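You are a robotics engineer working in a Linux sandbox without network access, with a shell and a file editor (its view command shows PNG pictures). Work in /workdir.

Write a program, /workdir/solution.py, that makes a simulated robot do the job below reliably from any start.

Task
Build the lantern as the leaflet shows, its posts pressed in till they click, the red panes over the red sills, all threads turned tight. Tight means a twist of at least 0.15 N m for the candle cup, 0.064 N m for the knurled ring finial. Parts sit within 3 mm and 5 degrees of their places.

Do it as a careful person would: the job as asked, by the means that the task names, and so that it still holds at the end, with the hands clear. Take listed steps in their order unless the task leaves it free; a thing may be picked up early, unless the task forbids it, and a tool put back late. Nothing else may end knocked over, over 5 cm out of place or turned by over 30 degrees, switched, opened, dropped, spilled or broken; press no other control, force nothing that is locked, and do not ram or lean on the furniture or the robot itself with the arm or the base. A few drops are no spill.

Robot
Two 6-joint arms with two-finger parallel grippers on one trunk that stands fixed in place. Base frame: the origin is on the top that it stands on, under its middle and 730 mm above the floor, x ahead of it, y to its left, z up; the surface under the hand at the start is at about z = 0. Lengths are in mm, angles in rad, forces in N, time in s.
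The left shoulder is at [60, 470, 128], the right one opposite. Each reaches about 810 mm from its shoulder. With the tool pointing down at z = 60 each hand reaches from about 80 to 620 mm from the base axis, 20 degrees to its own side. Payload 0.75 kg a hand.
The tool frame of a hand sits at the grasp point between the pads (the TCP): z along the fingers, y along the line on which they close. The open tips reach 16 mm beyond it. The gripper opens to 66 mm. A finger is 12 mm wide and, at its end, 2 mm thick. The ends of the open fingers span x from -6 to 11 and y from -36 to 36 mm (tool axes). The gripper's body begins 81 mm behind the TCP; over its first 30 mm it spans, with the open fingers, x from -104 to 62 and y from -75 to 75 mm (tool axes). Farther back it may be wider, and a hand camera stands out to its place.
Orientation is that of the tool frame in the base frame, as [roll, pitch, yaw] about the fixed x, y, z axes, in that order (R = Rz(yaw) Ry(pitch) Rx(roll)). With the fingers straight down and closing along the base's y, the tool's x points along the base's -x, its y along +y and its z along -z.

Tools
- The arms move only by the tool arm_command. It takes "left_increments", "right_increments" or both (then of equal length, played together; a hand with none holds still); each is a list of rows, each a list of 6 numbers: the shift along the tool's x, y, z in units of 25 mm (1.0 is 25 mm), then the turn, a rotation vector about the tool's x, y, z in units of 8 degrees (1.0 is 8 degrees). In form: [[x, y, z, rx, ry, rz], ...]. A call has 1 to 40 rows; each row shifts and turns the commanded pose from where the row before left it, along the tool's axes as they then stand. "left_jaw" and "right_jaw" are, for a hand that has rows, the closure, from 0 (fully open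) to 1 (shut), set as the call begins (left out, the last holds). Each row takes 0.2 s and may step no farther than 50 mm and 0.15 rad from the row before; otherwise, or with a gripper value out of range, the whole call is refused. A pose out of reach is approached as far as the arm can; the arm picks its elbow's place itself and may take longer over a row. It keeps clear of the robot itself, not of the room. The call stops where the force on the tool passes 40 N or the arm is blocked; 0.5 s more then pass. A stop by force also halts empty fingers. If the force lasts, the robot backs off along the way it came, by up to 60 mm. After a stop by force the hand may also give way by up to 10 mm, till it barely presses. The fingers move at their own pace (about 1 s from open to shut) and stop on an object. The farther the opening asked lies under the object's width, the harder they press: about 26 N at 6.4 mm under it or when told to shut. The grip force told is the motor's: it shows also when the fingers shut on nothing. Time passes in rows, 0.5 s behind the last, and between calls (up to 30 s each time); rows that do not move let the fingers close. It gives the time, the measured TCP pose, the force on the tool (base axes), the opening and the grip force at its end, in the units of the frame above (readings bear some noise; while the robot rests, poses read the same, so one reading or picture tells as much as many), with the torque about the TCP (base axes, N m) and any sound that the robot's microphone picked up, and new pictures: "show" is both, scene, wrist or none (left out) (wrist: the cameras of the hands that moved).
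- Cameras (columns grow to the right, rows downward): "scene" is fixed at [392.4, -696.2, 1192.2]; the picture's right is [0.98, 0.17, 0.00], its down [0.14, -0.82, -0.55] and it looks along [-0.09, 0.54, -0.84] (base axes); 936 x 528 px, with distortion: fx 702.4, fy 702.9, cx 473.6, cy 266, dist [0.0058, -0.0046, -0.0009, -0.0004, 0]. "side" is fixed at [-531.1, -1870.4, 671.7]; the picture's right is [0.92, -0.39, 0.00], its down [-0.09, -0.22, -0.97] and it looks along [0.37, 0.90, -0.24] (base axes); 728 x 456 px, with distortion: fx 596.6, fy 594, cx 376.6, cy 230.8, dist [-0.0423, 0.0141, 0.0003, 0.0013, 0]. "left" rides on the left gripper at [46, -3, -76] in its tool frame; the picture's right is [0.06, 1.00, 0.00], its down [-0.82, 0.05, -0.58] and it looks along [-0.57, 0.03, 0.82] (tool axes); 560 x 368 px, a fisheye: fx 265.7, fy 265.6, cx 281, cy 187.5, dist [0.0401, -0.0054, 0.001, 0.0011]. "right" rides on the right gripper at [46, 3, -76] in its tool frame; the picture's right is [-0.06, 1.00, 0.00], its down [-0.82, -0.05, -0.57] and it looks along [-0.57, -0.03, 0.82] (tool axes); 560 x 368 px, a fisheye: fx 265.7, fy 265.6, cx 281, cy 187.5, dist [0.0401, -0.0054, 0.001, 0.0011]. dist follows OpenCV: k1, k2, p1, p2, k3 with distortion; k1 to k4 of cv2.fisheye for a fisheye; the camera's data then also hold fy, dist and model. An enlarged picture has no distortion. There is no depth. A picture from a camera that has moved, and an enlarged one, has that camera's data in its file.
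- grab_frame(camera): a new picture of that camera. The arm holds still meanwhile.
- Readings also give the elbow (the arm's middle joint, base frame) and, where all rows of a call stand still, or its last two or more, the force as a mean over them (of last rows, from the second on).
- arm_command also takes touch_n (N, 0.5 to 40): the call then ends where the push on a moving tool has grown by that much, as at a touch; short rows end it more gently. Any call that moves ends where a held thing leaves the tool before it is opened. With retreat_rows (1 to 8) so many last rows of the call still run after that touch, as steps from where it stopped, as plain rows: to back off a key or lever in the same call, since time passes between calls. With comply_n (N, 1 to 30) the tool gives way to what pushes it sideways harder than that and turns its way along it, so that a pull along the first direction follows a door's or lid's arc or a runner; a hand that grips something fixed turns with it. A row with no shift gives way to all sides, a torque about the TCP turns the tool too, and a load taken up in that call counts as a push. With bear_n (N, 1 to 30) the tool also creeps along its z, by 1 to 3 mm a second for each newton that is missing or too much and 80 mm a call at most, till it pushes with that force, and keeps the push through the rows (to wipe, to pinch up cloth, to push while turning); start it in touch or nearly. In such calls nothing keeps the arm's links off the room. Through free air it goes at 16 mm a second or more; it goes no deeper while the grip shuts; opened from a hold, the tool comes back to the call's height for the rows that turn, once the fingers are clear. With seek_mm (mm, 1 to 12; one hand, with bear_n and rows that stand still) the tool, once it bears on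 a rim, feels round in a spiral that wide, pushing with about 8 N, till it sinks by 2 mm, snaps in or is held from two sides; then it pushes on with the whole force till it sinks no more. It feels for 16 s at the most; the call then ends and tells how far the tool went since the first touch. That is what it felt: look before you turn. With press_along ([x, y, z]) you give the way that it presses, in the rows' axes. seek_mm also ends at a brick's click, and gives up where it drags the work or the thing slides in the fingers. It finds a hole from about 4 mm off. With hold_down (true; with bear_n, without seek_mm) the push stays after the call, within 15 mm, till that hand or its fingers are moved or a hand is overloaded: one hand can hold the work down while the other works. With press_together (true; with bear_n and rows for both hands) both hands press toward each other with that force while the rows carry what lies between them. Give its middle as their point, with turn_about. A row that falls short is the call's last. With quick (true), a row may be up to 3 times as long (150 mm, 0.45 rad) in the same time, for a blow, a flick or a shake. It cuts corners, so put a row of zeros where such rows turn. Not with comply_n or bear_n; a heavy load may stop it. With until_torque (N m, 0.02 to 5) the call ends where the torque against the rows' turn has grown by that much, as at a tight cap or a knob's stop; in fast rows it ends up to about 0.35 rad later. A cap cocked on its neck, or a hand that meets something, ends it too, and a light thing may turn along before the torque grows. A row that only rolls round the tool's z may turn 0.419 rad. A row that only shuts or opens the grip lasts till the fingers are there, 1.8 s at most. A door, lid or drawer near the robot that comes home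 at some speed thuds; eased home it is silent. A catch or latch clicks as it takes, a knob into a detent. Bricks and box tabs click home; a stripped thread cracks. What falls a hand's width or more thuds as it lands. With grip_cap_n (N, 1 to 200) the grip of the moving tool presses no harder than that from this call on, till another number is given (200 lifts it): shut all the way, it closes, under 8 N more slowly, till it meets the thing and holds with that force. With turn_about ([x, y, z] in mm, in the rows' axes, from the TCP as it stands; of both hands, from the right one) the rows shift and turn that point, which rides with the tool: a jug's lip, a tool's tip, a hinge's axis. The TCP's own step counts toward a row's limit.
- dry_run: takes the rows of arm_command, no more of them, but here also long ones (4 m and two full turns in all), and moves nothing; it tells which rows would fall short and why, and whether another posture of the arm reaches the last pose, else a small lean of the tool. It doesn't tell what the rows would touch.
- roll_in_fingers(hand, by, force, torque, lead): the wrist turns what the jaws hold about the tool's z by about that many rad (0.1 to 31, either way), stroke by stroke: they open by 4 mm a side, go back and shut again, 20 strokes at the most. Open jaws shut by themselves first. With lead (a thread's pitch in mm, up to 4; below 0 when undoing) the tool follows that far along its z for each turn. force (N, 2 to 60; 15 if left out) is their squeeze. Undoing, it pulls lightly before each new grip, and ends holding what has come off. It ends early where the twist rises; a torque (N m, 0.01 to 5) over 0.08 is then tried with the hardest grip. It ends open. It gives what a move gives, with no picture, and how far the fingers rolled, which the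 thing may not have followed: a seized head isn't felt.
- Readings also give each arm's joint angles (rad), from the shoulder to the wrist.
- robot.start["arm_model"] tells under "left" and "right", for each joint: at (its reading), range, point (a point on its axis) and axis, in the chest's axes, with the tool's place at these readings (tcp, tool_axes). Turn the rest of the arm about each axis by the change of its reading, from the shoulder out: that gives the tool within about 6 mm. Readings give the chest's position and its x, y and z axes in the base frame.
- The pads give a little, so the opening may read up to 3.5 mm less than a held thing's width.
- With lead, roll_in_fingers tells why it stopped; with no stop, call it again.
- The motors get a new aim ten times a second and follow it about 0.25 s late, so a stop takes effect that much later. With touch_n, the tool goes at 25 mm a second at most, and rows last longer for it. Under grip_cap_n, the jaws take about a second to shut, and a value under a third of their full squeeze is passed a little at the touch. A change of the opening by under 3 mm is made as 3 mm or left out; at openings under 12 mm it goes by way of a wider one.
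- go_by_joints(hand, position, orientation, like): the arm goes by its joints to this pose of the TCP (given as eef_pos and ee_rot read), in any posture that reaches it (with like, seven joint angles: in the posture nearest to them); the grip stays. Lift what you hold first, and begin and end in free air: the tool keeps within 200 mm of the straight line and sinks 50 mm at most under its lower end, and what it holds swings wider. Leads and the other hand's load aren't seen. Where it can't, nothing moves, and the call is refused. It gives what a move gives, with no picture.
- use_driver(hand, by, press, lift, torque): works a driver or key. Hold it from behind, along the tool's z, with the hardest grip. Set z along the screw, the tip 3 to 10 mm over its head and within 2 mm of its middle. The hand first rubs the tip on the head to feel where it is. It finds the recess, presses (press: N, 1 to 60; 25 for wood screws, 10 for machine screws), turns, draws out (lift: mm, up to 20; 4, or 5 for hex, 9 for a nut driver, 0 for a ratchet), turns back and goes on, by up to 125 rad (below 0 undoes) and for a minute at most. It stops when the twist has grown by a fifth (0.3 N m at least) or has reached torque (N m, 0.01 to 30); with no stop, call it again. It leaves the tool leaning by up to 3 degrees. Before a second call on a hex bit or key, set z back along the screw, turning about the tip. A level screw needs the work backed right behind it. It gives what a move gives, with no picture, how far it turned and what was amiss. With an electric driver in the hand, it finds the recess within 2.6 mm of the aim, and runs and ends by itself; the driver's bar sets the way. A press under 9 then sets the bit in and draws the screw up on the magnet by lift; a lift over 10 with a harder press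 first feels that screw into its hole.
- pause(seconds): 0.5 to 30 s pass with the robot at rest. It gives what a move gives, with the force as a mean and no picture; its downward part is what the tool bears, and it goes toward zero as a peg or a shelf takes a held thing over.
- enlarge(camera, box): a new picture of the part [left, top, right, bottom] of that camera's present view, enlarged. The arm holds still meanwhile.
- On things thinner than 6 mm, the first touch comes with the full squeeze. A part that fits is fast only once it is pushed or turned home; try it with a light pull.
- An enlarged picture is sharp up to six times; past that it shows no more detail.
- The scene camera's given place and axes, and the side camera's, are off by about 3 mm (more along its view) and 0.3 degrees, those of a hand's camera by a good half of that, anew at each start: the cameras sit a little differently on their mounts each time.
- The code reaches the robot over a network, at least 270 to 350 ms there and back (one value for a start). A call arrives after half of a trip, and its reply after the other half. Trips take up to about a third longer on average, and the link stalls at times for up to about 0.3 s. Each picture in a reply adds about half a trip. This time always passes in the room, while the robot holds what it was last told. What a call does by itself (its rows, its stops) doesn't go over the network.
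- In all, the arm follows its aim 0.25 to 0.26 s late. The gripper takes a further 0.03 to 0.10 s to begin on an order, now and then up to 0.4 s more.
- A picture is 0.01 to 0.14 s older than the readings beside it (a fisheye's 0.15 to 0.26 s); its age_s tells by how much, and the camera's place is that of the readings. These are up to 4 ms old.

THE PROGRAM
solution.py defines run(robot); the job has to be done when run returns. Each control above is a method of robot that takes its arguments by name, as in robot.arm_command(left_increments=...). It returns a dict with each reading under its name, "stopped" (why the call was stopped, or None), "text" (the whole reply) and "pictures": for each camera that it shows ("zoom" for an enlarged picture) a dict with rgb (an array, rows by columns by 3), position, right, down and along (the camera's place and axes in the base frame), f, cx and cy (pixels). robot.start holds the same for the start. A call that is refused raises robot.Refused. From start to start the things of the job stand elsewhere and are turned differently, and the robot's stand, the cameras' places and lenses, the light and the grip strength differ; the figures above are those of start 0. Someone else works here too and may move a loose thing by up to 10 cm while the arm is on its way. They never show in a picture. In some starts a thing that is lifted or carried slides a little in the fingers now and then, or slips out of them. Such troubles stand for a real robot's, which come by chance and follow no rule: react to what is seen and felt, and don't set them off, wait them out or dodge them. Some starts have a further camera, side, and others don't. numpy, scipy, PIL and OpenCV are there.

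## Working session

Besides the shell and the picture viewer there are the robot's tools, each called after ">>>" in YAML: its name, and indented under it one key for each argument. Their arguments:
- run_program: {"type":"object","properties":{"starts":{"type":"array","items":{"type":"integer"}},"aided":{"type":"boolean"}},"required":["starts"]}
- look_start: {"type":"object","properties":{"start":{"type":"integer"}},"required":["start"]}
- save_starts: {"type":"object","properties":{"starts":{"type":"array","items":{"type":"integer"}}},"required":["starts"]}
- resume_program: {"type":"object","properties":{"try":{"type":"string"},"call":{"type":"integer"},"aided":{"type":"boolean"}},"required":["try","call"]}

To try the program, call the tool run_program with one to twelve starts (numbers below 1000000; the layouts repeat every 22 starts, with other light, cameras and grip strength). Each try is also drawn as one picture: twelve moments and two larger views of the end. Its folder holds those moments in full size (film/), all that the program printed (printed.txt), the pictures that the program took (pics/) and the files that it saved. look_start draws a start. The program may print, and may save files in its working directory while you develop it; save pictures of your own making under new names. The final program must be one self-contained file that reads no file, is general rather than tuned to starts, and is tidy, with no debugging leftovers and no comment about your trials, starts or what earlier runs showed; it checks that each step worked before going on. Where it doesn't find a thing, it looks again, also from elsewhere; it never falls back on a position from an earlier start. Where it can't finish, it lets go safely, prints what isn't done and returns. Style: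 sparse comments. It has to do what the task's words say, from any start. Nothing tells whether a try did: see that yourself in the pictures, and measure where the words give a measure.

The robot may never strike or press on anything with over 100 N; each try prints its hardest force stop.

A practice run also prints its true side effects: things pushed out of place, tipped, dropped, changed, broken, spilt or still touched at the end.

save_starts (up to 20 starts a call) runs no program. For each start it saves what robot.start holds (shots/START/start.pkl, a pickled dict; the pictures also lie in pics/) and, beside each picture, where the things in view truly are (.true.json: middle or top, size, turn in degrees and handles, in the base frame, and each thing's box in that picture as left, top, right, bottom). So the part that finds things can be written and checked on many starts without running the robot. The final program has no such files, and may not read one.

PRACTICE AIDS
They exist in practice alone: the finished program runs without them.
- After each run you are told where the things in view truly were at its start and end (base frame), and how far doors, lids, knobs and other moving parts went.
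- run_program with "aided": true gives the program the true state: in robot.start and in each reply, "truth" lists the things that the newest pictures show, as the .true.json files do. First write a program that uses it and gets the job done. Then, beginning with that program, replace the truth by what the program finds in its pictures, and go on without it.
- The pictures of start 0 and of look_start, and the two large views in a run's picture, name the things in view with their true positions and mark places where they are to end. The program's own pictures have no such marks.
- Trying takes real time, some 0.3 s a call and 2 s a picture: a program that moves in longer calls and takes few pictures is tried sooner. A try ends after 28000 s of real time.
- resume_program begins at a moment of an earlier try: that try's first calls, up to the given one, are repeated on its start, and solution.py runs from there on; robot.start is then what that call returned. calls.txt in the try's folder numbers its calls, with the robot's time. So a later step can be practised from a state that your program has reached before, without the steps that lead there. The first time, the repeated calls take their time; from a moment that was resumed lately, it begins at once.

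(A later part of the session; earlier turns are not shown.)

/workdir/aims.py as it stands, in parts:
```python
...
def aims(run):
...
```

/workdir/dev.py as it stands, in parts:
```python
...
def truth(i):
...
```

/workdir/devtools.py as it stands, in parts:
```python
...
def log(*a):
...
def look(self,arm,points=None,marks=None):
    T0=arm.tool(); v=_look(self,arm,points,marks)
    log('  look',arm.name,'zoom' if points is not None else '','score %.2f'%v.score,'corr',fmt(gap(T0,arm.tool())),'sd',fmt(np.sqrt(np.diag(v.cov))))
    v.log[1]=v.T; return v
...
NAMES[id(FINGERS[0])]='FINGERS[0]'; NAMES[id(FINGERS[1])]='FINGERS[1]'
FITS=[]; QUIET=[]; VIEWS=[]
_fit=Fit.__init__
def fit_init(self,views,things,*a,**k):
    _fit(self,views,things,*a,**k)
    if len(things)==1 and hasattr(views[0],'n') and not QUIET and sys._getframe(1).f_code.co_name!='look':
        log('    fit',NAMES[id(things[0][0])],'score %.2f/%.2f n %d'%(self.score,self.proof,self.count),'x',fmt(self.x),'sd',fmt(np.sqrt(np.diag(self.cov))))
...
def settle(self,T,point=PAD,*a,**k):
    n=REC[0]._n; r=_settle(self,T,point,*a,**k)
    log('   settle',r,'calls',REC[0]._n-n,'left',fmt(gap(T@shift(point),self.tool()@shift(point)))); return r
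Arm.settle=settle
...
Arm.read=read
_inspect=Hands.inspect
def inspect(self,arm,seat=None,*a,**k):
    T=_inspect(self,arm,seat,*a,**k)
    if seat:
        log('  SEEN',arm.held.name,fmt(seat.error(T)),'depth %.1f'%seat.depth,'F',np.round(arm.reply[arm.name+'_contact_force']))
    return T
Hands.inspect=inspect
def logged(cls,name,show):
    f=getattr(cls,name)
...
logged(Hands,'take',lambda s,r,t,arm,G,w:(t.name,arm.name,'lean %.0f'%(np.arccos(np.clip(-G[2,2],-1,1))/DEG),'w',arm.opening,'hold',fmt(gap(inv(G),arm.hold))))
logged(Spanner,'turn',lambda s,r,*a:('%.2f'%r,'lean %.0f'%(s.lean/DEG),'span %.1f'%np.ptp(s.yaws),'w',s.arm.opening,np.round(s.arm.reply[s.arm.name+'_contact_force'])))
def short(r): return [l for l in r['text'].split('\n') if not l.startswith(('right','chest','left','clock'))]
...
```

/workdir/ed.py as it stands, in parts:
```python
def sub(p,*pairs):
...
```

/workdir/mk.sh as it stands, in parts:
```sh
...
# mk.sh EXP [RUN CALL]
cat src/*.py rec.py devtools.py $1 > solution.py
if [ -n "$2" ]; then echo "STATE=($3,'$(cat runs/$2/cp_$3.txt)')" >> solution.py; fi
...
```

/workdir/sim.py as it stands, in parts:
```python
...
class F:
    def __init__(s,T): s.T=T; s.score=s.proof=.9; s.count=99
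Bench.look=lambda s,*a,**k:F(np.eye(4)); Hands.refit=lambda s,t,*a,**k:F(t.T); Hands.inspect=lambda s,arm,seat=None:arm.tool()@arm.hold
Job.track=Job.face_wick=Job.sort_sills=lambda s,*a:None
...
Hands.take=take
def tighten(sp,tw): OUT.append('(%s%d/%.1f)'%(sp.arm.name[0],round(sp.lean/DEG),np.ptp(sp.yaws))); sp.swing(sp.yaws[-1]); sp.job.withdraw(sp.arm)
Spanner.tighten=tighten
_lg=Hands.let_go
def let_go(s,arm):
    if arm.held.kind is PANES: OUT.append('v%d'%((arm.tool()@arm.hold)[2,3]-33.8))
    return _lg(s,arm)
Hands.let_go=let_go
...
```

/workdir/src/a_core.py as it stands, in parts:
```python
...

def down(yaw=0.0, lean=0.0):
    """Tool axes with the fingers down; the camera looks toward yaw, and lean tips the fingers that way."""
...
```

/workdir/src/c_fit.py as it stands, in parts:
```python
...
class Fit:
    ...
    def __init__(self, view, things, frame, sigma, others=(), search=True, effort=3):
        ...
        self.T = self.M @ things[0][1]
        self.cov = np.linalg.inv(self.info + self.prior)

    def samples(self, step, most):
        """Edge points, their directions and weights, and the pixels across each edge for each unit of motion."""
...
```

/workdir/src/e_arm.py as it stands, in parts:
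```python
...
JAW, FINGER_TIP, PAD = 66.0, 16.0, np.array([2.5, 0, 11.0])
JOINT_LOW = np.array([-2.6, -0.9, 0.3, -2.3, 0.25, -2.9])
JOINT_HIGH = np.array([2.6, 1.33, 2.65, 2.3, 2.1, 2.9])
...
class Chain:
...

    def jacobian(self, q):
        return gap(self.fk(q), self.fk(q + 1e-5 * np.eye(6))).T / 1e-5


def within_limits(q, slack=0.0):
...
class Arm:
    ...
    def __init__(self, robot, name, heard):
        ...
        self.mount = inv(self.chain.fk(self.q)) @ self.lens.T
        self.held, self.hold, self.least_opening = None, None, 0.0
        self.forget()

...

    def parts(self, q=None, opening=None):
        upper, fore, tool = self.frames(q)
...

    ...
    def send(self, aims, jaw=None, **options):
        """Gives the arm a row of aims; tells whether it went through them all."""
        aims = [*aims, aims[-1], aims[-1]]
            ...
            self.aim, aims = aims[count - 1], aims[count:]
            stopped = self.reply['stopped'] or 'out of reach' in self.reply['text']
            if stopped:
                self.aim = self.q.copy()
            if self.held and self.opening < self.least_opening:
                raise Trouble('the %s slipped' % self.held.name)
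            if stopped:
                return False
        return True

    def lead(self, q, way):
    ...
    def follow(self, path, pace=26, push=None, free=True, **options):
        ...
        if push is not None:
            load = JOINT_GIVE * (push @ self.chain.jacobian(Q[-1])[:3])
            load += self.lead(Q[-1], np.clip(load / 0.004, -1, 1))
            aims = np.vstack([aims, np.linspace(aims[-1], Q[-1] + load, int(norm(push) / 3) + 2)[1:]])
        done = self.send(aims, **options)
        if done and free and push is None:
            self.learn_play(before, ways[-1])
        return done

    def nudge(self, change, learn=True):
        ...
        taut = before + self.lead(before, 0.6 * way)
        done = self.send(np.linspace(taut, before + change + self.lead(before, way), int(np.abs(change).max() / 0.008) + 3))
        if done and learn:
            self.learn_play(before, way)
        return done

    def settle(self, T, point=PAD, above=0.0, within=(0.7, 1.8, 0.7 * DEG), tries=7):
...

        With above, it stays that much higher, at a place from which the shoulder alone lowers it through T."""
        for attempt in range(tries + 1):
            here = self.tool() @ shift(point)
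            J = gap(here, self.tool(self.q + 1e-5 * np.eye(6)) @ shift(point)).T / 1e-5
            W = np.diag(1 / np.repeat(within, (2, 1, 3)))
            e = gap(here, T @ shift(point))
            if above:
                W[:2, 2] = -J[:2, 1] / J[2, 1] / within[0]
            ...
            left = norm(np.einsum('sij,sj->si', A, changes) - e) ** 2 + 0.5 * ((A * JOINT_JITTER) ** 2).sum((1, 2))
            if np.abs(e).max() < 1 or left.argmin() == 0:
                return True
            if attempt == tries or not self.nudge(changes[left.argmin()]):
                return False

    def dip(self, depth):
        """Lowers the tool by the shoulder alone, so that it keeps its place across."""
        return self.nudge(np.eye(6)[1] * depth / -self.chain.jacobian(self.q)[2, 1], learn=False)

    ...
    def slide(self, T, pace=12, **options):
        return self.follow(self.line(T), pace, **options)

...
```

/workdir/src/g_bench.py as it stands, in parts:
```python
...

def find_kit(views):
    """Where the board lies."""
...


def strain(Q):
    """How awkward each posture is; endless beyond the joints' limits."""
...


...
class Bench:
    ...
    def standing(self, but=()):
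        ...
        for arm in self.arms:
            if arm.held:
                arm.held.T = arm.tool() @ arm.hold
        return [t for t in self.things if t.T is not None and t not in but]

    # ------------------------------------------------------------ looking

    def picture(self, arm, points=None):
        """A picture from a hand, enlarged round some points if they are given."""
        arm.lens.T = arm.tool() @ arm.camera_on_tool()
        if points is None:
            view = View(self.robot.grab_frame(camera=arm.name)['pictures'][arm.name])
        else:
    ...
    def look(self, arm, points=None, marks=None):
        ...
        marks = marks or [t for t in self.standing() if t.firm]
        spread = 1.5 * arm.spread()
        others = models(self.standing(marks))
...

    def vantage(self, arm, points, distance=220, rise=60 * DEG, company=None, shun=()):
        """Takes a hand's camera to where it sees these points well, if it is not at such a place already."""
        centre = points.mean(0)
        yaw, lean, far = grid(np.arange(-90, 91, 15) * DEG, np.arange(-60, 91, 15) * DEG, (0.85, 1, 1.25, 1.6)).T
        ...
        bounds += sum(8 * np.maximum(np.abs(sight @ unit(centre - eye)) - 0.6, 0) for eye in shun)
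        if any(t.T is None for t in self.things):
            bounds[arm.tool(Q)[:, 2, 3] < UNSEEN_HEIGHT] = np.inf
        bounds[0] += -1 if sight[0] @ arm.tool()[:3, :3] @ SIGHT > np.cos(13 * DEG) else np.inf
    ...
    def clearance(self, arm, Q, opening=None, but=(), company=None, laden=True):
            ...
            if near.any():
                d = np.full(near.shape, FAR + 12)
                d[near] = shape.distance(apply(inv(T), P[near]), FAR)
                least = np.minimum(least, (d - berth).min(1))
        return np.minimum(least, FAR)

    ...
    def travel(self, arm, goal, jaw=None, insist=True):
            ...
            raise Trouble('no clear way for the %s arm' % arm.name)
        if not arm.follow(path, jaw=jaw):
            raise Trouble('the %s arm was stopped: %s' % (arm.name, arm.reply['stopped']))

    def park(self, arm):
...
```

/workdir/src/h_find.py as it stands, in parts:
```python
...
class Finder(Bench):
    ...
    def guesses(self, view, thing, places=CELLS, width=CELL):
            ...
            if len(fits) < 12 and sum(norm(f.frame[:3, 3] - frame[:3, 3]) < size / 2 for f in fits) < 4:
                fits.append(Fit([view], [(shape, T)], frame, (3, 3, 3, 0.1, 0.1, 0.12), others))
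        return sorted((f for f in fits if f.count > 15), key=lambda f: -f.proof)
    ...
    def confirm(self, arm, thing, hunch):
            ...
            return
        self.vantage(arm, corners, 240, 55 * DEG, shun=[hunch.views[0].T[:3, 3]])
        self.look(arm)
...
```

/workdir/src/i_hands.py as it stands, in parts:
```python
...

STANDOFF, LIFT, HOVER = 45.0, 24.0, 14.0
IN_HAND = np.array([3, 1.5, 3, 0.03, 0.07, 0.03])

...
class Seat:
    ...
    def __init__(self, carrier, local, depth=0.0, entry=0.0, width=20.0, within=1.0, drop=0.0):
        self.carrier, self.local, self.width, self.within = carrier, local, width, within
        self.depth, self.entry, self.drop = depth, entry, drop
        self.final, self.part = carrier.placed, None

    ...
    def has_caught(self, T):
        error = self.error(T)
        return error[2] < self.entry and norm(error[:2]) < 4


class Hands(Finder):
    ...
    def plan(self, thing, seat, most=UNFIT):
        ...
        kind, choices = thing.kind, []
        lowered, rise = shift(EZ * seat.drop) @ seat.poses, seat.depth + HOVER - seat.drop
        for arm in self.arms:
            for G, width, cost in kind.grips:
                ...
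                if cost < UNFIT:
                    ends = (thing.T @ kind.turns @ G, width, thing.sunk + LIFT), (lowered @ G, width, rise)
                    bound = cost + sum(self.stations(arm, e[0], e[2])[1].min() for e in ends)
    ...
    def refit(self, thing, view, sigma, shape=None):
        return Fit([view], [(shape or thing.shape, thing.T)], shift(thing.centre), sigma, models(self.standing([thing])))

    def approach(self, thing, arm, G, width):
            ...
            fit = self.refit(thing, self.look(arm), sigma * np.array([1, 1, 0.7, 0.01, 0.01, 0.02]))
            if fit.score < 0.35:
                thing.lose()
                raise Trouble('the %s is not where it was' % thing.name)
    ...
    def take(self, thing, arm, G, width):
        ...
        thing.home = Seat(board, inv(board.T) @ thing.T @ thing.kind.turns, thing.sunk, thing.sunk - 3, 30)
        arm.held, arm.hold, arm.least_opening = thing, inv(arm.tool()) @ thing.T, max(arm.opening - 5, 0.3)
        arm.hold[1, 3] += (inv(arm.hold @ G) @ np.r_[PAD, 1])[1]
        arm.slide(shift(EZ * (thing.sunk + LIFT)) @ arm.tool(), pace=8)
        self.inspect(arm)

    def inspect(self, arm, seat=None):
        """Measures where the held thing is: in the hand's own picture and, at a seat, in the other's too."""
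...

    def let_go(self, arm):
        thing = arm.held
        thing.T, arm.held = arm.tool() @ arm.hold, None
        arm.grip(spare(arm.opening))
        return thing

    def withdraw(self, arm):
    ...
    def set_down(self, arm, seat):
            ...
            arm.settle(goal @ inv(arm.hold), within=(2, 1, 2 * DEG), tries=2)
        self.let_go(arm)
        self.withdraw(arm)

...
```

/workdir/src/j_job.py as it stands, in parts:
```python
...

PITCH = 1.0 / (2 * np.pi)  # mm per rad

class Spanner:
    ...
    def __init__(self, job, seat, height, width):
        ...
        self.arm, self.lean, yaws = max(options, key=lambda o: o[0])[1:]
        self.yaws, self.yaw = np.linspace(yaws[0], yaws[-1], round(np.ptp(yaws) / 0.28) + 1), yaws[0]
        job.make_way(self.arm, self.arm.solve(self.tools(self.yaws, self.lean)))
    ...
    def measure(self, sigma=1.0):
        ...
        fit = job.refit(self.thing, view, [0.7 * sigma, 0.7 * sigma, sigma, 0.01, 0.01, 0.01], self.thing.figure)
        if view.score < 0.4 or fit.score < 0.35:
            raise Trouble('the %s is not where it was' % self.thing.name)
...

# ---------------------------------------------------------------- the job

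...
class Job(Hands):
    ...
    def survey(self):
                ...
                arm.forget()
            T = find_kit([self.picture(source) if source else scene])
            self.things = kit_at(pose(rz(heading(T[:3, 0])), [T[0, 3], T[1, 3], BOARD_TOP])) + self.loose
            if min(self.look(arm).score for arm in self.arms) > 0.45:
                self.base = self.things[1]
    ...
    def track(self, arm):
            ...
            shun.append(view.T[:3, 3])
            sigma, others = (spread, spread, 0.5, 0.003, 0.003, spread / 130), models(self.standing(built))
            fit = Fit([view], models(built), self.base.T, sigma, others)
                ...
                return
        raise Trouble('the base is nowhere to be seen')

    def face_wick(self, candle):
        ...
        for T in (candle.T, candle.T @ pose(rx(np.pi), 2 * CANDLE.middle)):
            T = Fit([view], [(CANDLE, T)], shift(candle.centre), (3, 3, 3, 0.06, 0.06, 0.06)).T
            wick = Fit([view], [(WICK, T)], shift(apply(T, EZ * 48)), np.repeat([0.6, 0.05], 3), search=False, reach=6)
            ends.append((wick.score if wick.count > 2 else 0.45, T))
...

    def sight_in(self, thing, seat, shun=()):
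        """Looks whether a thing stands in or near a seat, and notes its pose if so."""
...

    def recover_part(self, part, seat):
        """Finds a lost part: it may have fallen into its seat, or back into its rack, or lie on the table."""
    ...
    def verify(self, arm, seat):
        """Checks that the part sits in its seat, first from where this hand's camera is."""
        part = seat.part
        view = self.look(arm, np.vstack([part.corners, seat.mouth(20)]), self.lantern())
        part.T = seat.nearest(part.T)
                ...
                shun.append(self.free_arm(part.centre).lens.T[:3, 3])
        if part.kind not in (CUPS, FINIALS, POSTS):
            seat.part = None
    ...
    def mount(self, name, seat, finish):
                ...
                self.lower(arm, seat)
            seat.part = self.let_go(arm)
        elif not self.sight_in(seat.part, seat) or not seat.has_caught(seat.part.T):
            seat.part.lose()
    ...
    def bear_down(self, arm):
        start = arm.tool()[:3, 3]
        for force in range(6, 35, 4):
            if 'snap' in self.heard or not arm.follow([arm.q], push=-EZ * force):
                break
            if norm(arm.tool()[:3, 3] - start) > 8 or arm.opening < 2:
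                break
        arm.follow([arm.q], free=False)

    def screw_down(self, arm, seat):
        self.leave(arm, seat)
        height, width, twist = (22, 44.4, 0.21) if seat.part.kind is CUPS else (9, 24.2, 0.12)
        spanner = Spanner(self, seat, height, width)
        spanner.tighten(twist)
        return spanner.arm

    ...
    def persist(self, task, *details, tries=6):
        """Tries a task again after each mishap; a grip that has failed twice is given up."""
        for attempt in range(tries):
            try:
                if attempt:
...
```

```bash
cd /workdir && python - <<'EOF'
from ed import *
sub('src/c_fit.py',("""        self.cov = np.linalg.inv(self.info + self.prior)
""","""        self.cov = np.linalg.inv(self.info + self.prior)
        self.sound = self.count > 15 and self.score + max(self.proof, 0.3) > 1
"""))
sub('src/e_arm.py',("-0.9, 0.3, -2.3","-0.9, 0.5, -2.3"),
("self.held, self.hold, self.least_opening = None, None, 0.0","self.held, self.hold, self.hold_doubt, self.least_opening = None, None, None, 0.0"),
('''"""Gives the arm a row of aims; tells whether it went through them all."""''','''"""Gives the arm a row of aims."""'''),
("""            stopped = self.reply['stopped'] or 'out of reach' in self.reply['text']
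            if stopped:
                self.aim = self.q.copy()
            if self.held and self.opening < self.least_opening:
                raise Trouble('the %s slipped' % self.held.name)
            if stopped:
                return False
        return True
""","""            if self.reply['stopped']:
                self.aim = self.q.copy()
                raise Trouble('the %s arm was %s' % (self.name, self.reply['stopped']))
            if 'out of reach' in self.reply['text']:
                wish, self.aim = self.aim, np.clip(self.aim, *(self.q + self.lead(self.q, way) for way in (-1, 1)))
                if np.abs(wish - self.aim).max() > 0.08:
                    raise Trouble('the %s arm fell short' % self.name)
            if self.held and self.opening < self.least_opening:
                raise Trouble('the %s slipped' % self.held.name)
"""),
("""        done = self.send(aims, **options)
        if done and free and push is None:
            self.learn_play(before, ways[-1])
        return done
""","""        self.send(aims, **options)
        if free and push is None:
            self.learn_play(before, ways[-1])
"""),
("""        done = self.send(np.linspace(taut, before + change + self.lead(before, way), int(np.abs(change).max() / 0.008) + 3))
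        if done and learn:
            self.learn_play(before, way)
        return done
""","""        self.send(np.linspace(taut, before + change + self.lead(before, way), int(np.abs(change).max() / 0.008) + 3))
        if learn:
            self.learn_play(before, way)
"""),
("""        for attempt in range(tries + 1):
            here""","""        for attempt in range(tries):
            here"""),
("""            if np.abs(e).max() < 1 or left.argmin() == 0:
                return True
            if attempt == tries or not self.nudge(changes[left.argmin()]):
                return False
""","""            change = changes[left.argmin()]
            if np.abs(e).max() < 1 or not change.any():
                return
            self.nudge(change / max(np.abs(change).max() / 0.1, 1))
"""),
("        return self.nudge(np.eye(6)[1]","        self.nudge(np.eye(6)[1]"),
("        return self.follow(self.line(T), pace, **options)","        self.follow(self.line(T), pace, **options)"),
("""            here = self.tool() @ shift(point)
            J = gap(here, self.tool(self.q + 1e-5 * np.eye(6)) @ shift(point)).T / 1e-5
            W = np.diag(1 / np.repeat(within, (2, 1, 3)))
            e = gap(here, T @ shift(point))
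""","""            J, W = self.jacobian(point), np.diag(1 / np.repeat(within, (2, 1, 3)))
            e = gap(self.tool() @ shift(point), T @ shift(point))
"""),
("""    def jacobian(self, q):
        return gap(self.fk(q), self.fk(q + 1e-5 * np.eye(6))).T / 1e-5

""",""),
("""    def parts(self, q=None, opening=None):""","""    def jacobian(self, point=PAD):
        return gap(self.tool() @ shift(point), self.tool(self.q + 1e-5 * np.eye(6)) @ shift(point)).T / 1e-5

    def parts(self, q=None, opening=None):"""),
("push @ self.chain.jacobian(Q[-1])[:3]","push @ self.jacobian()[:3]"),
("-self.chain.jacobian(self.q)[2, 1]","-self.jacobian(self.hold[:3, 3])[2, 1]"),
)
between('src/g_bench.py','def find_kit(views):','def strain(Q):','''def find_kit(view):
    """Where the board lies."""
    starts = shift(grid((300, 400), (-70, 40, 150), [BOARD_TOP]))
    fits = [Fit(view, models(kit_at(T)), T, (40, 40, 3, 0.004, 0.004, 0.12), effort=0) for T in starts]
    T = max(fits, key=lambda fit: fit.score).T
    return Fit(view, models(kit_at(T)), T, (6, 6, 5, 0.005, 0.005, 0.015)).T


def fit_widely(view, things, frame, sigmas, others, enough):
    """A fit within the first of some spreads, or within a later one if that is poor and this clearly better."""
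    best = Fit(view, things, frame, sigmas[0], others)
    for sigma in sigmas[1:]:
        if best.count > 15 and best.score < enough:
            fit = Fit(view, things, frame, sigma, others)
            best = fit if fit.score + fit.proof > best.score + best.proof + 0.12 else best
    return best


''')
between('src/g_bench.py','        spread = 1.5 * arm.spread()','        centre = points.mean(0)','''        frame, spread, others = shift(arm.tool()[:3, 3]), 1.5 * arm.spread(), models(self.standing(marks))
        fit = fit_widely(view, models(marks), frame, [spread, 2 * spread], others, 0.6 if points is None else 0.75)
        view.placed = fit.sound and fit.count > 40
        view.cov = carry(fit.cov if view.placed else spread, frame, np.eye(4))
        if view.placed:
            view.T = inv(fit.M) @ view.T
            arm.learn(view.T, fit.info)
        return view

    def vantage(self, arm, points, distance=220, rise=60 * DEG, company=None, shun=(), doubt=np.eye(3)):
        """Takes a hand's camera to where it sees these points well, if it is not at such a place already.

        It avoids looking from the side of the places in shun, or along a direction in which doubt passes 1."""
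''')
sub('src/g_bench.py',
("""        if any(t.T is None for t in self.things):
            bounds[""","""        bounds -= 3 * np.log(np.minimum((sight @ np.linalg.inv(doubt) * sight).sum(1), 1))
        if any(t.T is None for t in self.things):
            bounds["""),
("""                d = np.full(near.shape, FAR + 12)
                d[near] = shape.distance(apply(inv(T), P[near]), FAR)
                least = np.minimum(least, (d - berth).min(1))
""","""                d = np.full(near.shape, 2 * FAR)
                d[near] = shape.distance(apply(inv(T), P[near]), FAR + 12)
                least = np.minimum(least, (d - berth * (1 + 6 * hand * (shape is PEDESTAL))).min(1))
"""),
("""        if not arm.follow(path, jaw=jaw):
            raise Trouble('the %s arm was stopped: %s' % (arm.name, arm.reply['stopped']))
""","""        arm.follow(path, jaw=jaw)
"""))
sub('src/h_find.py',("Fit([view], [(shape, T)], frame, (3, 3, 3, 0.1, 0.1, 0.12), others)","Fit(view, [(shape, T)], frame, (3, 3, 3, 0.1, 0.1, 0.12), others, effort=0)"),
("hunch.views[0].T","hunch.view.T"))
EOF
sed -n 1,200p t8.py | head -60; ls -t t?.py
```

```text
from t7 import *
for i in map(int,sys.argv[1:]):
    j,d=state(i); base=j.base; s='%2d'%i
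    for k,p in enumerate(j.things[2:8]): p.T=base.T@pose(np.eye(3),polar(68,k*60*DEG,POST_FOOT))
    d['cup'].T=d['candle'].T=base.T; left=[j.things[8:11],j.things[11:14]]
    for a in (60,300,180,240,120,0):
        seat=Seat(base,pose(rz((a-30)*DEG+around(2)),polar(SILL_CIRCLE,(a-30)*DEG,SILL_TOP)),111,[],20,28); ps=left[a%120==0]
        r=[j.plan(t,seat,j.arms) for t in ps]; k=np.argmin([x[0] for x in r]); c,p=r[k]; t=ps.pop(k); t.T=seat.poses[0]
        s+='  %d: '%a+('NONE' if not p else '%s%3d%s c%4.1f'%(p[0].name[0],np.arccos(-p[1][2,2])/DEG,'e' if p[2]==58 else ' ',c))
    print(s,flush=True)
tm.py
t8.py
t7.py
t4.py
t5.py
t6.py
t3.py
t1.py
t2.py
```

```bash
cd /workdir && python - <<'EOF'
from ed import *
between('src/g_bench.py','def fit_widely(','def strain(Q):','''def fit_widely(view, things, frame, sigma, wider, others, enough):
    """A fit within sigma or, if that is poor and this clearly better, one within a wider spread."""
    fit = Fit(view, things, frame, sigma, others)
    if fit.count > 15 and fit.score < enough:
        wide = Fit(view, things, frame, wider, others)
        return wide if wide.score + wide.proof > fit.score + fit.proof + 0.12 else fit
    return fit


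''')
sub('src/g_bench.py',("[spread, 2 * spread], others","spread, 2 * spread, others"))
p='src/i_hands.py'
sub(p,("IN_HAND = np.array([3, 1.5, 3, 0.03, 0.07, 0.03])","SLIP = np.array([2.5, 1, 2.5, 0.015, 0.045, 0.015])"),
("""        return error[2] < self.entry and norm(error[:2]) < 4
""","""        return error[2] < self.entry and norm(error[:2]) < 4 and norm(error[3:]) < 8 * DEG
"""),
("Fit([view], [(shape or thing.shape, thing.T)]","Fit(view, [(shape or thing.shape, thing.T)]"),
("            if fit.score < 0.35:\n                thing.lose()","            if not fit.sound and (width > THIN or fit.score < 0.5):\n                thing.lose()"),
("STANDOFF, LIFT, HOVER = 45.0, 24.0, 14.0","STANDOFF, LIFT, HOVER, THIN = 45.0, 24.0, 14.0, 5.0"),
("""        arm.held, arm.hold, arm.least_opening = thing, inv(arm.tool()) @ thing.T, max(arm.opening - 5, 0.3)
        arm.hold[1, 3] += (inv(arm.hold @ G) @ np.r_[PAD, 1])[1]
""","""        miss = gap(np.eye(4), inv(thing.T @ G @ shift(PAD)) @ arm.tool() @ shift(PAD)) * [1, 0, 1, 0, 1, 0]
        arm.held, arm.hold, arm.least_opening = thing, inv(G @ motion(shift(PAD), miss)), max(arm.opening - 5, 0.3)
"""))
between(p,'    def inspect(self, arm, seat=None):','    def let_go(self, arm):','''    def slip(self, arm, share=1.0):
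        """The covariance of a slip in the fingers, along the held thing's axes."""
        return carry(share * SLIP, shift(PAD), arm.hold)

    def gauge(self, arm, view, noise):
        """Corrects the held thing's pose by a picture that may be off by noise; tells whether it was seen."""
        others, T, doubt = models(self.standing([arm.held])), arm.held.T, arm.hold_doubt + noise
        fit = fit_widely(view, [(arm.held.shape, T)], T, doubt, doubt + self.slip(arm, 3), others, 0.75)
        if fit.sound:
            gain = np.eye(6) - noise @ fit.prior
            arm.hold = arm.hold @ motion(np.eye(4), gain @ fit.x)
            arm.hold_doubt = gain @ noise + gain @ fit.cov @ gain.T
        return fit.sound

    def inspect(self, arm, marks=None):
        """Measures the held thing afresh in the hand's own picture, unless that shows only its edge."""
        view, arm.hold_doubt = self.look(arm, marks=marks), self.slip(arm)
        if arm.opening > THIN:
            self.gauge(arm, view, covariance(np.repeat([0.3, 0.003], 3)))
        arm.hold_doubt += carry(2 * view.cov, np.eye(4), arm.tool() @ arm.hold) + covariance(np.repeat([1, 0.005], 3))

    def watch(self, arm, seat):
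        """Measures the held thing from the other hand, which goes round to a side that settles what is in doubt."""
        other, T, shun = self.other(arm), arm.tool() @ arm.hold, []
        arm.hold_doubt += covariance(np.repeat([0.25, 0.002], 3))
        doubt = T[:3, :3] @ arm.hold_doubt[:3, :3] @ T[:3, :3].T / (0.7 * seat.within) ** 2
        Q = self.stations(arm, shift(EZ * seat.drop) @ seat.nearest(T) @ inv(arm.hold), seat.rise)[0]
        company = [part for q in (arm.q, *Q[::2]) for part in arm.bulk(q)]
        for attempt in range(3):
            self.vantage(other, seat.mouth(), 190 + seat.width, 30 * DEG, company, shun, doubt)
            view = self.look(other, seat.mouth(35), seat.final and self.lantern())
            shun.append(view.T[:3, 3])
            sight, skew = pose(view.T[:3, :3], T[:3, 3]), 0.8 / seat.width
            sight = sight @ pose(rot(np.cross(EZ, unit(apply(inv(view.T), T[:3, 3])))))
            if view.placed and self.gauge(arm, view, carry([0.25, 0.25, 4, skew, skew, 0.002], sight, T)):
                return arm.tool() @ arm.hold
        raise Trouble('the %s cannot be seen at its place' % arm.held.name)

    def bring(self, arm, seat):
        """Takes the held thing over its seat; gives the pose chosen for it."""
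        tools = shift(EZ * seat.drop) @ seat.poses @ inv(arm.hold)
        turn = self.best_turn(arm, arm.held, tools, arm.opening, seat.rise, -2)[1]
        if turn is None:
            raise Trouble('the %s cannot be put in as it is held' % arm.held.name)
        Q = self.stations(arm, tools[turn], seat.rise)[0]
        self.make_way(arm, Q)
        self.travel(arm, Q[-1])
        return seat.poses[turn]

    def line_up(self, arm, seat, point):
        """Steers the held thing, by eye, to just over a point that is given from its seat."""
        self.inspect(arm, seat.final and self.lantern())
        for attempt in range(9):
            T, before, lax = self.watch(arm, seat), arm.q, max(attempt / 3, 1)
            error, fall = seat.error(T) - np.r_[point, 0, 0, 0], arm.jacobian(arm.hold[:3, 3])[:, 1]
            aside = norm(error[:2] - fall[:2] / fall[2] * error[2])
            if aside > lax * seat.within or not 1 < error[2] < 8 or norm(error[3:]) > lax * 1.2 * DEG:
                if error[2] < 0.5:
                    arm.slide(shift(EZ * (5 - error[2])) @ arm.tool(), pace=6)
                goal = shift(point) @ seat.nearest(T) @ inv(arm.hold)
                if error[2] > 10 or aside > 8:
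                    arm.slide(shift(EZ * 6) @ goal, pace=6)
                arm.settle(goal, arm.hold[:3, 3], above=4, within=(0.6 * seat.within, 1.8, 0.7 * DEG))
            if arm.q is before and np.linalg.eigvalsh(arm.hold_doubt[:3, :3])[-1] < (lax * seat.within) ** 2:
                return
        raise Trouble('the %s cannot be lined up' % arm.held.name)

    def enters(self, arm, seat):
        """Dips the thing that has been lined up, and tells whether its seat has taken it."""
        for excess, tolerance in ((3, np.inf), (1.5, seat.within)):
            error = seat.error(arm.tool() @ arm.hold)
            if error[2] > seat.entry - 0.3 and norm(error[:2]) < tolerance:
                arm.dip(error[2] - seat.entry + excess)
        arm.hold_doubt += self.slip(arm, 0.3)
        T = self.watch(arm, seat)
        if seat.has_caught(T) and seat.entry > 40:
            arm.slide(shift(EZ * (seat.entry - 22)) @ seat.nearest(T) @ inv(arm.hold), pace=5, free=False)
            arm.hold_doubt += self.slip(arm, 0.3)
            T = shift(EZ * 12) @ self.watch(arm, seat)
        return seat.has_caught(T)

    def insert(self, arm, seat):
        """Starts the held thing into its seat; where it sticks, it is raised and tried a little to one side."""
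        self.bring(arm, seat)
        for attempt in range(6):
            self.line_up(arm, seat, polar(min(0.4 * attempt, 1.2), 2.4 * attempt, seat.depth))
            hovering = arm.tool()
            with suppress(Trouble):
                if self.enters(arm, seat):
                    return
            arm.slide(hovering, pace=6, free=False)
        raise Trouble('the %s does not go in' % arm.held.name)

    def lower(self, arm, seat):
        """Guides a thing that has entered its seat down, as far as the fingers have room."""
        T = arm.tool() @ arm.hold
        heights = np.linspace(seat.error(T)[2], 0.5, 30)
        tools = shift(EZ * heights[:, None]) @ seat.nearest(T) @ inv(arm.hold)
        room = self.clearance(arm, arm.solve(tools), spare(arm.opening), laden=False)
        last = np.cumprod((room > 2.5) | (heights >= min(seat.drop, heights[0])) | (not seat.drop)).sum() - 1
        if heights[0] - heights[last] > 1.5:
            arm.slide(tools[last], pace=5, free=False)

''')
sub(p,("        self.depth, self.entry, self.drop = depth, entry, drop\n","        self.depth, self.entry, self.drop, self.rise = depth, entry, drop, depth + HOVER - drop\n"),
("        lowered, rise = shift(EZ * seat.drop) @ seat.poses, seat.depth + HOVER - seat.drop\n","        lowered = shift(EZ * seat.drop) @ seat.poses\n"),
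("(lowered @ G, width, rise)","(lowered @ G, width, seat.rise)"),
("""        if arm.held:
            arm.least_opening = 0.0
            arm.grip(0)
            arm.least_opening = max(arm.opening - 5, 0.3)
            if arm.opening < 0.3:
                self.let_go(arm).lose()
        if not arm.held and (arm.opening < JAW - 1 or self.clearance(arm, arm.q)[0] < 12):
            arm.grip(spare(arm.opening))
            with suppress(Trouble):
                self.withdraw(arm)
""","""        if arm.held:
            with suppress(Trouble):
                arm.grip(0)
            arm.least_opening = max(arm.opening - 5, 0.3)
            if arm.opening < 0.3:
                self.release(arm).lose()
        if not arm.held and (arm.opening < JAW - 1 or self.clearance(arm, arm.q)[0] < 12):
            with suppress(Trouble):
                arm.grip(spare(arm.opening))
                self.withdraw(arm)
"""),
("""    def let_go(self, arm):
        thing = arm.held
        thing.T, arm.held = arm.tool() @ arm.hold, None
        arm.grip(spare(arm.opening))
        return thing
""","""    def release(self, arm):
        thing = arm.held
        thing.T, thing.sunk, arm.held = arm.tool() @ arm.hold, 0.0, None
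        return thing

    def let_go(self, arm, seat):
        seat.part = self.release(arm)
        seat.part.sunk = seat.depth
        arm.grip(spare(arm.opening))
"""),
("        self.let_go(arm)\n        self.withdraw(arm)","        self.let_go(arm, seat)\n        self.withdraw(arm)"))
EOF
```

```text
(no output)
```

```bash
cd /workdir && python - <<'EOF'
from ed import *
p='src/i_hands.py'
sub(p,("""            sight, skew = pose(view.T[:3, :3], T[:3, 3]), 0.8 / seat.width
            sight = sight @ pose(rot(np.cross(EZ, unit(apply(inv(view.T), T[:3, 3])))))
""","""            sight, skew = pose(pointing(T[:3, 3] - shun[-1]), T[:3, 3]), 0.8 / seat.width
"""))
sub('src/a_core.py',("def down(yaw=0.0, lean=0.0):",'''def pointing(v):
    """Axes whose z lies along v."""
    return rz(heading(v)) @ ry(np.arccos(unit(v)[2]))


def down(yaw=0.0, lean=0.0):'''))
p='src/j_job.py'
between(p,'        if view.score < 0.4 or fit.score < 0.35:','# ---------------------------------------------------------------- the job','''        if not (view.placed and fit.sound):
            raise Trouble('the %s is not where it was' % self.thing.name)
        self.thing.T = fit.T
        return self.seat.error(fit.T)[2]

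    def twist(self, reply):
        """The twist that the arm feels about the part's axis."""
        lever = (self.arm.tool()[:3, 3] - self.thing.centre) / 1000
        return (reply[self.arm.name + '_torque'] + np.cross(lever, reply[self.arm.name + '_contact_force']))[2]

    def feel(self):
        return np.mean([self.twist(self.job.robot.pause(seconds=0.5)) for _ in range(3)])

    def swing(self, yaw, sink=0.0):
        yaws = np.linspace(self.yaw, yaw, int(abs(yaw - self.yaw) / 0.08) + 2)[1:]
        path, self.yaw = self.arm.solve(shift(-EZ * sink) @ self.tools(yaws, self.lean)), yaw
        self.arm.follow(path, 38 - 10 * self.lean * bool(sink), free=not sink)
        return self.twist(self.arm.reply)

    def stroke(self, limits):
        """Turns the part step by step, till the twist passes its limit or the fingers slide off; gives the steps made."""
        self.arm.settle(self.tools(self.yaw, self.lean), within=(1, 1.5, 1.5 * DEG), tries=3)
        self.arm.grip(0, SQUEEZE)
        if self.arm.opening < self.width - 4:
            raise Trouble('the fingers missed the %s' % self.thing.name)
        for step in range(1, len(self.yaws)):
            if self.swing(self.yaws[step], 2.5) > limits[step] and self.feel() > limits[step]:
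                return step
            if self.arm.opening < self.width - 4:
                return step
        return len(self.yaws)

    def tighten(self, twist):
        """Turns till the part, down on its seat, twice meets the hand with this twist, or the fingers only slip."""
        yaws = np.linspace(self.yaws[1], self.yaws[-1], 6)
        idle = np.polyval(np.polyfit(yaws, [self.swing(yaw) for yaw in yaws], 2 * bool(self.lean)), self.yaws)
        lowest, in_vain, stops = np.inf, 0.0, 0
        while in_vain < 9:
            self.swing(self.yaws[0])
            height = self.measure()
            if height < lowest - 0.4:
                lowest, in_vain = height, 0.0
            steps = self.stroke(idle + twist)
            self.arm.grip(spare(self.width))
            in_vain, stops = in_vain + max(STEP * (steps - 1), 1.5), (stops + 1) * (steps < len(self.yaws))
            if stops > 1 and steps < 4 and height < 1.5:
                break
        self.job.withdraw(self.arm)
        return height < 1.5


''')
sub(p,("PITCH = 1.0 / (2 * np.pi)  # mm per rad","SQUEEZE, STEP = 20, 0.28"),("round(np.ptp(yaws) / 0.28)","round(np.ptp(yaws) / STEP)"),
("find_kit([self.picture(source) if source else scene])","find_kit(self.picture(source) if source else scene)"),
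("if min(self.look(arm).score for arm in self.arms) > 0.45:","if all([self.look(arm).placed for arm in self.arms]):"),
("T = Fit([view], [(CANDLE, T)]","T = Fit(view, [(CANDLE, T)]"),
("Fit([view], [(WICK, T)], shift(apply(T, EZ * 48)), np.repeat([0.6, 0.05], 3), search=False, reach=6)","Fit(view, [(WICK, T)], shift(apply(T, EZ * 48)), np.repeat([0.6, 0.05], 3), search=False, effort=0)"),
("            seat.part = self.let_go(arm)\n","            self.let_go(arm, seat)\n"),
("""        for force in range(6, 35, 4):
            if 'snap' in self.heard or not arm.follow([arm.q], push=-EZ * force):
                break
            if norm(arm.tool()[:3, 3] - start) > 8 or arm.opening < 2:
                break
""","""        with suppress(Trouble):
            for force in range(6, 35, 4):
                if 'snap' in self.heard or norm(arm.tool()[:3, 3] - start) > 8 or arm.opening < 2:
                    break
                arm.follow([arm.q], push=-EZ * force)
"""),
("""(22, 44.4, 0.21) if seat.part.kind is CUPS else (9, 24.2, 0.12)""","""(22, 44.4, 0.2) if seat.part.kind is CUPS else (9, 24.2, 0.1)"""),
("""        spanner.tighten(twist)
""","""        if not spanner.tighten(twist):
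            seat.part = None
            raise Trouble('the %s does not screw down' % spanner.thing.name)
"""))
between(p,"            sigma, others = (spread, spread, 0.5","        raise Trouble('the base is nowhere",'''            cov = covariance((spread, spread, 0.5, 0.003, 0.003, spread / 130))
            fit = Fit(view, models(built), self.base.T, cov + carry(2 * view.cov, np.eye(4), self.base.T),
                      models(self.standing(built)))
            if fit.sound and fit.count > 80:
                x = cov @ fit.prior @ fit.x * [1, 1, 0, 0, 0, 1]
                level = motion(self.base.T, x * (norm(x * [1, 1, 1, 1, 1, 100]) > 2.5))
                for thing in built:
                    thing.T = level @ thing.T
                return
''')
between(p,'    def sight_in(self, thing, seat, shun=()):','    def recover_part(','''    def sight_in(self, thing, seat, arm=None, shun=()):
        """Looks whether a thing stands in or near a seat, and notes its pose if so; an arm that is named stays put."""
        T = seat.poses[0] if thing.T is None else seat.nearest(thing.T)
        corners, middle = apply(T, thing.shape.corners), apply(T, thing.shape.middle)
        if not arm:
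            arm = self.free_arm(middle)
            self.vantage(arm, corners, 260, 45 * DEG, shun=shun)
        view = self.look(arm, np.vstack([corners, seat.mouth(30)]), seat.final and self.lantern())
        others = models(self.standing([thing]))
        fit = Fit(view, [(thing.figure, T)], shift(middle), (1.5, 1.5, 5, 0.025, 0.025, 0.03), others)
        if view.placed and fit.sound:
            sight = unit(middle - view.T[:3, 3])  # a picture tells little about the place along it
            thing.T = shift(-sight * np.clip(sight[:2] @ fit.x[:2] / (sight[:2] @ sight[:2] + 0.1), -4, 4)) @ fit.T
            thing.sunk = max(seat.depth - seat.error(thing.T)[2], 0)
        return view.placed and fit.sound

''')
between(p,'        part = seat.part\n        view = self.look(arm, np.vstack([part.corners',"        if part.kind not in (CUPS, FINIALS, POSTS):",'''        part, middle, shun = seat.part, shift(seat.part.shape.middle), []
        for watcher in (arm, None, None):
            seen = self.sight_in(part, seat, watcher, shun)
            error = gap(seat.nearest(part.T) @ middle, part.T @ middle)
            if seen and norm(error[:3]) < 2.3 and norm(error[3:]) < 3.5 * DEG:
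                part.T, part.placed, part.firm = seat.nearest(part.T), True, True
                return
            shun.append((watcher or self.free_arm(part.centre)).lens.T[:3, 3])
''')
sub('devtools.py',("def fit_init(self,views,things,*a,**k):\n    _fit(self,views,things,*a,**k)","def fit_init(self,view,things,*a,**k):\n    _fit(self,view,things,*a,**k); views=[view]; LASTFIT[0]=self"),
("sys._getframe(1).f_code.co_name!='look'","sys._getframe(2).f_code.co_name!='look'"),
("FITS=[]; QUIET","LASTFIT=[None]; FITS=[]; QUIET"),
("'score %.2f'%v.score","'%.2f/%.2f'%(LASTFIT[0].score,LASTFIT[0].proof),'' if v.placed else 'UNPLACED'"),
(",'sd',fmt(np.sqrt(np.diag(v.cov))))",",'sd',fmt(np.sqrt(np.diag(carry(v.cov,np.eye(4),shift(T0[:3,3]))))))"),
("log('   settle',r,","log('   settle',"),
("""_inspect=Hands.inspect
def inspect(self,arm,seat=None,*a,**k):
    T=_inspect(self,arm,seat,*a,**k)
    if seat:
        log('  SEEN',arm.held.name,fmt(seat.error(T)),'depth %.1f'%seat.depth,'F',np.round(arm.reply[arm.name+'_contact_force']))
    return T
Hands.inspect=inspect
""","""_fw=fit_widely
def fit_widely(*a): LASTFIT[0]=_fw(*a); return LASTFIT[0]
_watch=Hands.watch
def watch(self,arm,seat):
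    T=_watch(self,arm,seat); R=seat.poses[0][:3,:3] if arm.held.kind is PANES else np.eye(3); e=seat.error(T); P=carry(arm.hold_doubt,T,pose(R,T[:3,3]))
    log('  SEEN',arm.held.name,fmt(np.r_[e[:3]@R,e[3:]@R]),'+-',np.sqrt(np.diag(P))[:3].round(1),'from',(unit(T[:3,3]-self.other(arm).lens.T[:3,3])@R).round(1),'F',np.round(arm.reply[arm.name+'_contact_force']))
    return T
Hands.watch=watch
"""),
("logged(Spanner,'turn',lambda s,r,*a:('%.2f'%r,'lean %.0f'%(s.lean/DEG),'span %.1f'%np.ptp(s.yaws),'w',s.arm.opening,np.round(s.arm.reply[s.arm.name+'_contact_force'])))",
"logged(Spanner,'swing',lambda s,r,*a:('%.2f'%r,'w',s.arm.opening,np.round(s.arm.reply[s.arm.name+'_contact_force'])))\nlogged(Spanner,'stroke',lambda s,r,l:(r,len(s.yaws),'lean %.0f'%(s.lean/DEG),l[1::3]))\nlogged(Hands,'enters',lambda s,r,a,seat:(a.held.name,r))"))
sub('sim.py',("s.count=99","s.count=99; s.placed=s.sound=True"),("Hands.inspect=lambda s,arm,seat=None:arm.tool()@arm.hold","""Hands.inspect=lambda s,arm,m=None:setattr(arm,'hold_doubt',s.slip(arm,1 if arm.opening<5 else .1)+covariance(np.repeat([1.2,.005],3)))
def look(s,arm,*a,**k): return F(arm.tool()@arm.mount)
def gauge(s,arm,view,noise):
    P=arm.hold_doubt; arm.hold_doubt=P@np.linalg.solve(P+noise,noise); OUT[-1]+='.'; return True
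Bench.look=look; Hands.gauge=gauge; Job.sight_in=lambda s,t,seat,*a:(setattr(t,'T',seat.nearest(t.T)),1)[1]"""),
("sp.job.withdraw(sp.arm)","sp.job.withdraw(sp.arm); return True"),
("def let_go(s,arm):","def let_go(s,arm,seat):"),("_lg(s,arm)","_lg(s,arm,seat)"))
EOF
export OMP_NUM_THREADS=1 OPENBLAS_NUM_THREADS=1; (timeout 560 python sim.py 0 1 2 3 4 5 6 7 8 9 10 > o1.txt 2>&1 &  timeout 560 python sim.py 11 12 13 14 15 16 17 18 19 20 21 > o2.txt 2>&1; wait); cat o1.txt o2.txt
```

```text
 0 0s|l20...... (l0/4.8)|r30...|l20...|l20...|l20...|l20...|l20...|l20...|l30..... v0|l50.... v5|l30.... v0|l60.... v11|r40.... v0|r60.... v11|l0...|l20...|l90....... (l0/4.8) 26s
 1 r110 9s|l10...... (l0/4.8)|r70...|l30...|l30...|l20...|l20...|l20...|l20...|l50.... v5|r20e.... v29|r30.... v0|r50...... v5|r30.... v0|r50.... v5|l0...|l30...|r70...... (l40/2.2) 33s
 2 0s|l10...... (l0/4.8)|r60...|l20...|l20...|l20...|l20...|l20...|l20...|l40.... v0|l60.... v11|r30.... v0|r60.... v11|r40.... v0|r50.... v5|l0...|l20...|l90...... (l30/2.6) 20s
 3 0s|l20... (r0/4.8)|r20...|r40...|l30...|l20...|l20...|l20...|l20...|r50.... v5|l50.... v5|r20.... v0|r40.... v0|r20.... v0|r40.... v0|l10...|l30...|l60...... (r40/2.2) 26s
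 4 0s|l10...... (l0/4.8)|r70...|l20...|l20...|l20...|l20...|l20...|l20...|l40.... v0|l60.... v11|r30.... v0|r50.... v5|r30.... v0|r50.... v5|l0...|l20...|l80...... (l30/2.4) 22s
 5 l110 10s|l10...... (l0/4.8)|r20...|l20...|l20...|l20...|l20...|l20...|l20...|l40.... v0|l60.... v16|r30.... v0|r50.... v5|r40.... v0|r50.... v5|l0...|l20...|r80...... (l30/2.2) 37s
 6 0s|l30...... (l0/4.8)|r50...|l20...|l20...|l20...|l20...|l20...|l30...|l40.... v0|r20e.... v29|r30.... v0|r50.... v5|r30.... v0|r40...... v0|l0...|l20...|r80...... (l40/2.6) 36s
 7 l100 7s|l30...... (l0/4.8)|r20...|l20...|l20...|l20...|l20...|l20...|l20...|l40.... v0|l60.... v11|r30.... v0|r60.... v11|r40.... v0|r50.... v5|l0...|l20...|r70...... (l30/2.4) 33s
 8 0s|l10...... (l0/4.8)|r60...|l20...|l20...|l20...|l20...|l20...|l20...|l40.... v0|l60.... v11|r40.... v0|r60.... v11|r40.... v0|r60.... v11|l0...|l20...|l70...... (l20/2.4) 31s
 9 r100e 8s|l20...... (l0/4.8)|r30...|l20...|l20...|l20...|l20...|l20...|l20...|l40.... v0|l60.... v11|r40.... v0|r60.... v11|r40.... v0|r60.... v11|l0...|l20...|r70...... (l20/2.4) 34s
10 l110 13s|l10...... (l0/4.8)|r30...|l20...|l20...|l20...|l20...|l20...|l20...|l30...... v0|l50.... v5|l40.... v0|r60.... v11|r40.... v0|r60.... v11|l0...|l20...|l70....... (l20/2.8) 37s
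11 TROUBLE no way to grip the finial ['ready_finial', 'lay_out'] 29s
12 l90 11s|l10...... (l0/4.8)|r20...|l20...|l20...|l20...|l20...|l20...|l20...|l30.... v0|l50.... v11|r30.... v0|r50.... v5|r30.... v0|r40.... v0|l0...|l20...|l70....... (l10/2.6) 41s
13 l110 13s|l0...... (l0/4.8)|r20...|l20...|l20...|l20...|l20...|l20...|l20...|l50.... v5|l30.... v0|r30.... v0|r60.... v11|r40.... v0|r50.... v5|l0...|l20...|l70....... (l20/2.8) 42s
14 TROUBLE no way to grip the finial ['ready_finial', 'lay_out'] 32s
15 r100 8s|l20...... (l0/4.8)|TROUBLE no way to grip the candle ['mount', 'fetch', 'lay_out'] 50s
16 r130 8s|l10...... (l0/4.8)|r20...|l20...|l20...|l20...|l20...|l20...|l20...|l30.... v0|l50.... v5|l40.... v0|r50.... v5|r40.... v0|l60.... v11|l0...|l20...|r70...... (l10/3.0) 30s
17 0s|l10...... (l0/4.8)|r70...|l20...|l20...|l20...|l20...|l20...|l20...|l40.... v0|l60.... v11|r30.... v0|r50.... v5|r30.... v0|r50.... v5|l0...|l20...|l70...... (l30/2.4) 22s
18 r100 10s|l10...... (l0/4.8)|r20...|l20...|l20...|l20...|l20...|l20...|l20...|l40.... v0|r50.... v5|r30.... v0|r50.... v5|r30.... v0|r40.... v0|l0...|l20...|r70...... (l30/2.2) 38s
19 r90 10s|l10...... (l0/4.8)|r20...|l20...|l20...|l20...|l20...|l20...|l20...|l40.... v0|l50.... v11|r30.... v0|r60.... v11|r30.... v0|r50.... v5|l0...|l20...|r70...... (l30/2.6) 32s
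20 TROUBLE no way to grip the finial ['ready_finial', 'lay_out'] 31s
21 0s|l0...... (l0/4.8)|r20...|l30...|l20...|l20...|l20...|l20...|l20...|l40.... v0|r20e.... v29|r30.... v0|r50.... v5|r30.... v0|r40.... v0|l0...|l20...|l80...... (l40/2.4) 32s
```

```bash
cd /workdir && export OMP_NUM_THREADS=1 OPENBLAS_NUM_THREADS=1; python - <<'EOF'
from sim import *
for i in range(22):
    j=state(i); th=truth(i); print(i,' '.join('%s(%d,%d)%s ped %d'%(t.name[-4:],*t.centre[:2],'' if any(x['name'].endswith(t.name[-3:]) for x in th) else '?',min(norm((t.centre-a.foot[:3,3])[:2]) for a in j.arms)) for t in j.loose if t.kind is not RINGS),'base',j.base.T[:2,3].round())
EOF
grep -h "FOUND finial" runs/01[3-7]*/log.txt /dev/null -H | cut -c1-120
```

```text
0 dome(380,527) ped 324 ndle(239,-332) ped 226  cup(90,333) ped 140 nial(177,-36)? ped 449 base [360. 104.]
1 dome(510,395) ped 456 ndle(230,-428) ped 175  cup(256,443) ped 197 nial(266,-83)? ped 438 base [383.  17.]
2 dome(458,479) ped 398 ndle(135,-329) ped 159  cup(216,492) ped 157 nial(184,140)? ped 352 base [369.  61.]
3 dome(547,385) ped 494 ndle(195,-441) ped 138  cup(211,464) ped 151 nial(195,76)? ped 415 base [378. -18.]
4 dome(550,384) ped 497 ndle(111,-265) ped 211  cup(343,455) ped 283 nial(208,172)? ped 332 base [360.  43.]
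5 dome(383,468) ped 323 ndle(237,-250) ped 282  cup(180,295) ped 212 nial(254,48)? ped 463 base [385.  50.]
6 dome(318,447) ped 258 ndle(152,-320) ped 176  cup(143,327) ped 165 nial(175,-17)? ped 466 base [357.  32.]
7 dome(507,455) ped 447 ndle(205,-374) ped 173  cup(220,460) ped 160 nial(257,121)? ped 400 base [375.  53.]
8 dome(526,458) ped 466 ndle(190,-285) ped 225  cup(209,506) ped 153 nial(270,8)? ped 507 base [377.  75.]
9 dome(482,469) ped 421 ndle(244,-224) ped 307  cup(98,316) ped 158 nial(186,76)? ped 412 base [375.  69.]
10 dome(461,520) ped 404 ndle(266,-320) ped 254  cup(228,446) ped 169 nial(165,158)? ped 329 base [365.  87.]
11 dome(465,409) ped 409 ndle(112,-217) ped 258  cup(154,360) ped 144 nial(160,50)? ped 431 base [325.  29.]
12 dome(419,481) ped 359 ndle(148,-300) ped 191  cup(262,456) ped 202 nial(200,-30)? ped 461 base [319.  56.]
13 dome(486,440) ped 426 ndle(201,-219) ped 287  cup(268,501) ped 210 nial(228,148)? ped 362 base [352.  73.]
14 dome(480,387) ped 428 ndle(177,-339) ped 175  cup(186,306) ped 206 nial(173,53)? ped 431 base [351.   2.]
15 dome(489,422) ped 431 ndle(189,-333) ped 188  cup(139,311) ped 177 nial(252,6)? ped 502 base [381.  61.]
16 dome(458,509) ped 399 ndle(216,-209) ped 304  cup(220,471) ped 159 nial(169,-38)? ped 445 base [339.  81.]
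17 dome(471,421) ped 413 ndle(142,-186) ped 295  cup(210,429) ped 155 nial(163,57)? ped 425 base [366.  49.]
18 dome(468,411) ped 412 ndle(148,-358) ped 142  cup(164,226) ped 265 nial(204,-23)? ped 469 base [354.  23.]
19 dome(494,431) ped 435 ndle(202,-376) ped 170  cup(327,465) ped 267 nial(238,-3)? ped 499 base [361.  58.]
20 dome(413,481) ped 353 ndle(239,-349) ped 216  cup(237,387) ped 195 nial(208,-63)? ped 432 base [373.  51.]
21 dome(525,436) ped 466 ndle(197,-266) ped 245  cup(195,350) ped 180 nial(229,94)? ped 411 base [375.  30.]
runs/016_start10/log.txt:[22] FOUND finial (array([175.,  34.,  13.]), 105)
runs/016_start12/log.txt:[82] FOUND finial (array([140., 172.,  14.]), 93)
runs/016_start21/log.txt:[23] FOUND finial (array([174., -74.,  10.]), 104)
runs/017_start30/log.txt:[62] FOUND finial (array([182.,  -0.,  10.]), 104)
runs/017_start31/log.txt:[49] FOUND finial (array([208.,  -7.,  20.]), 106)
```

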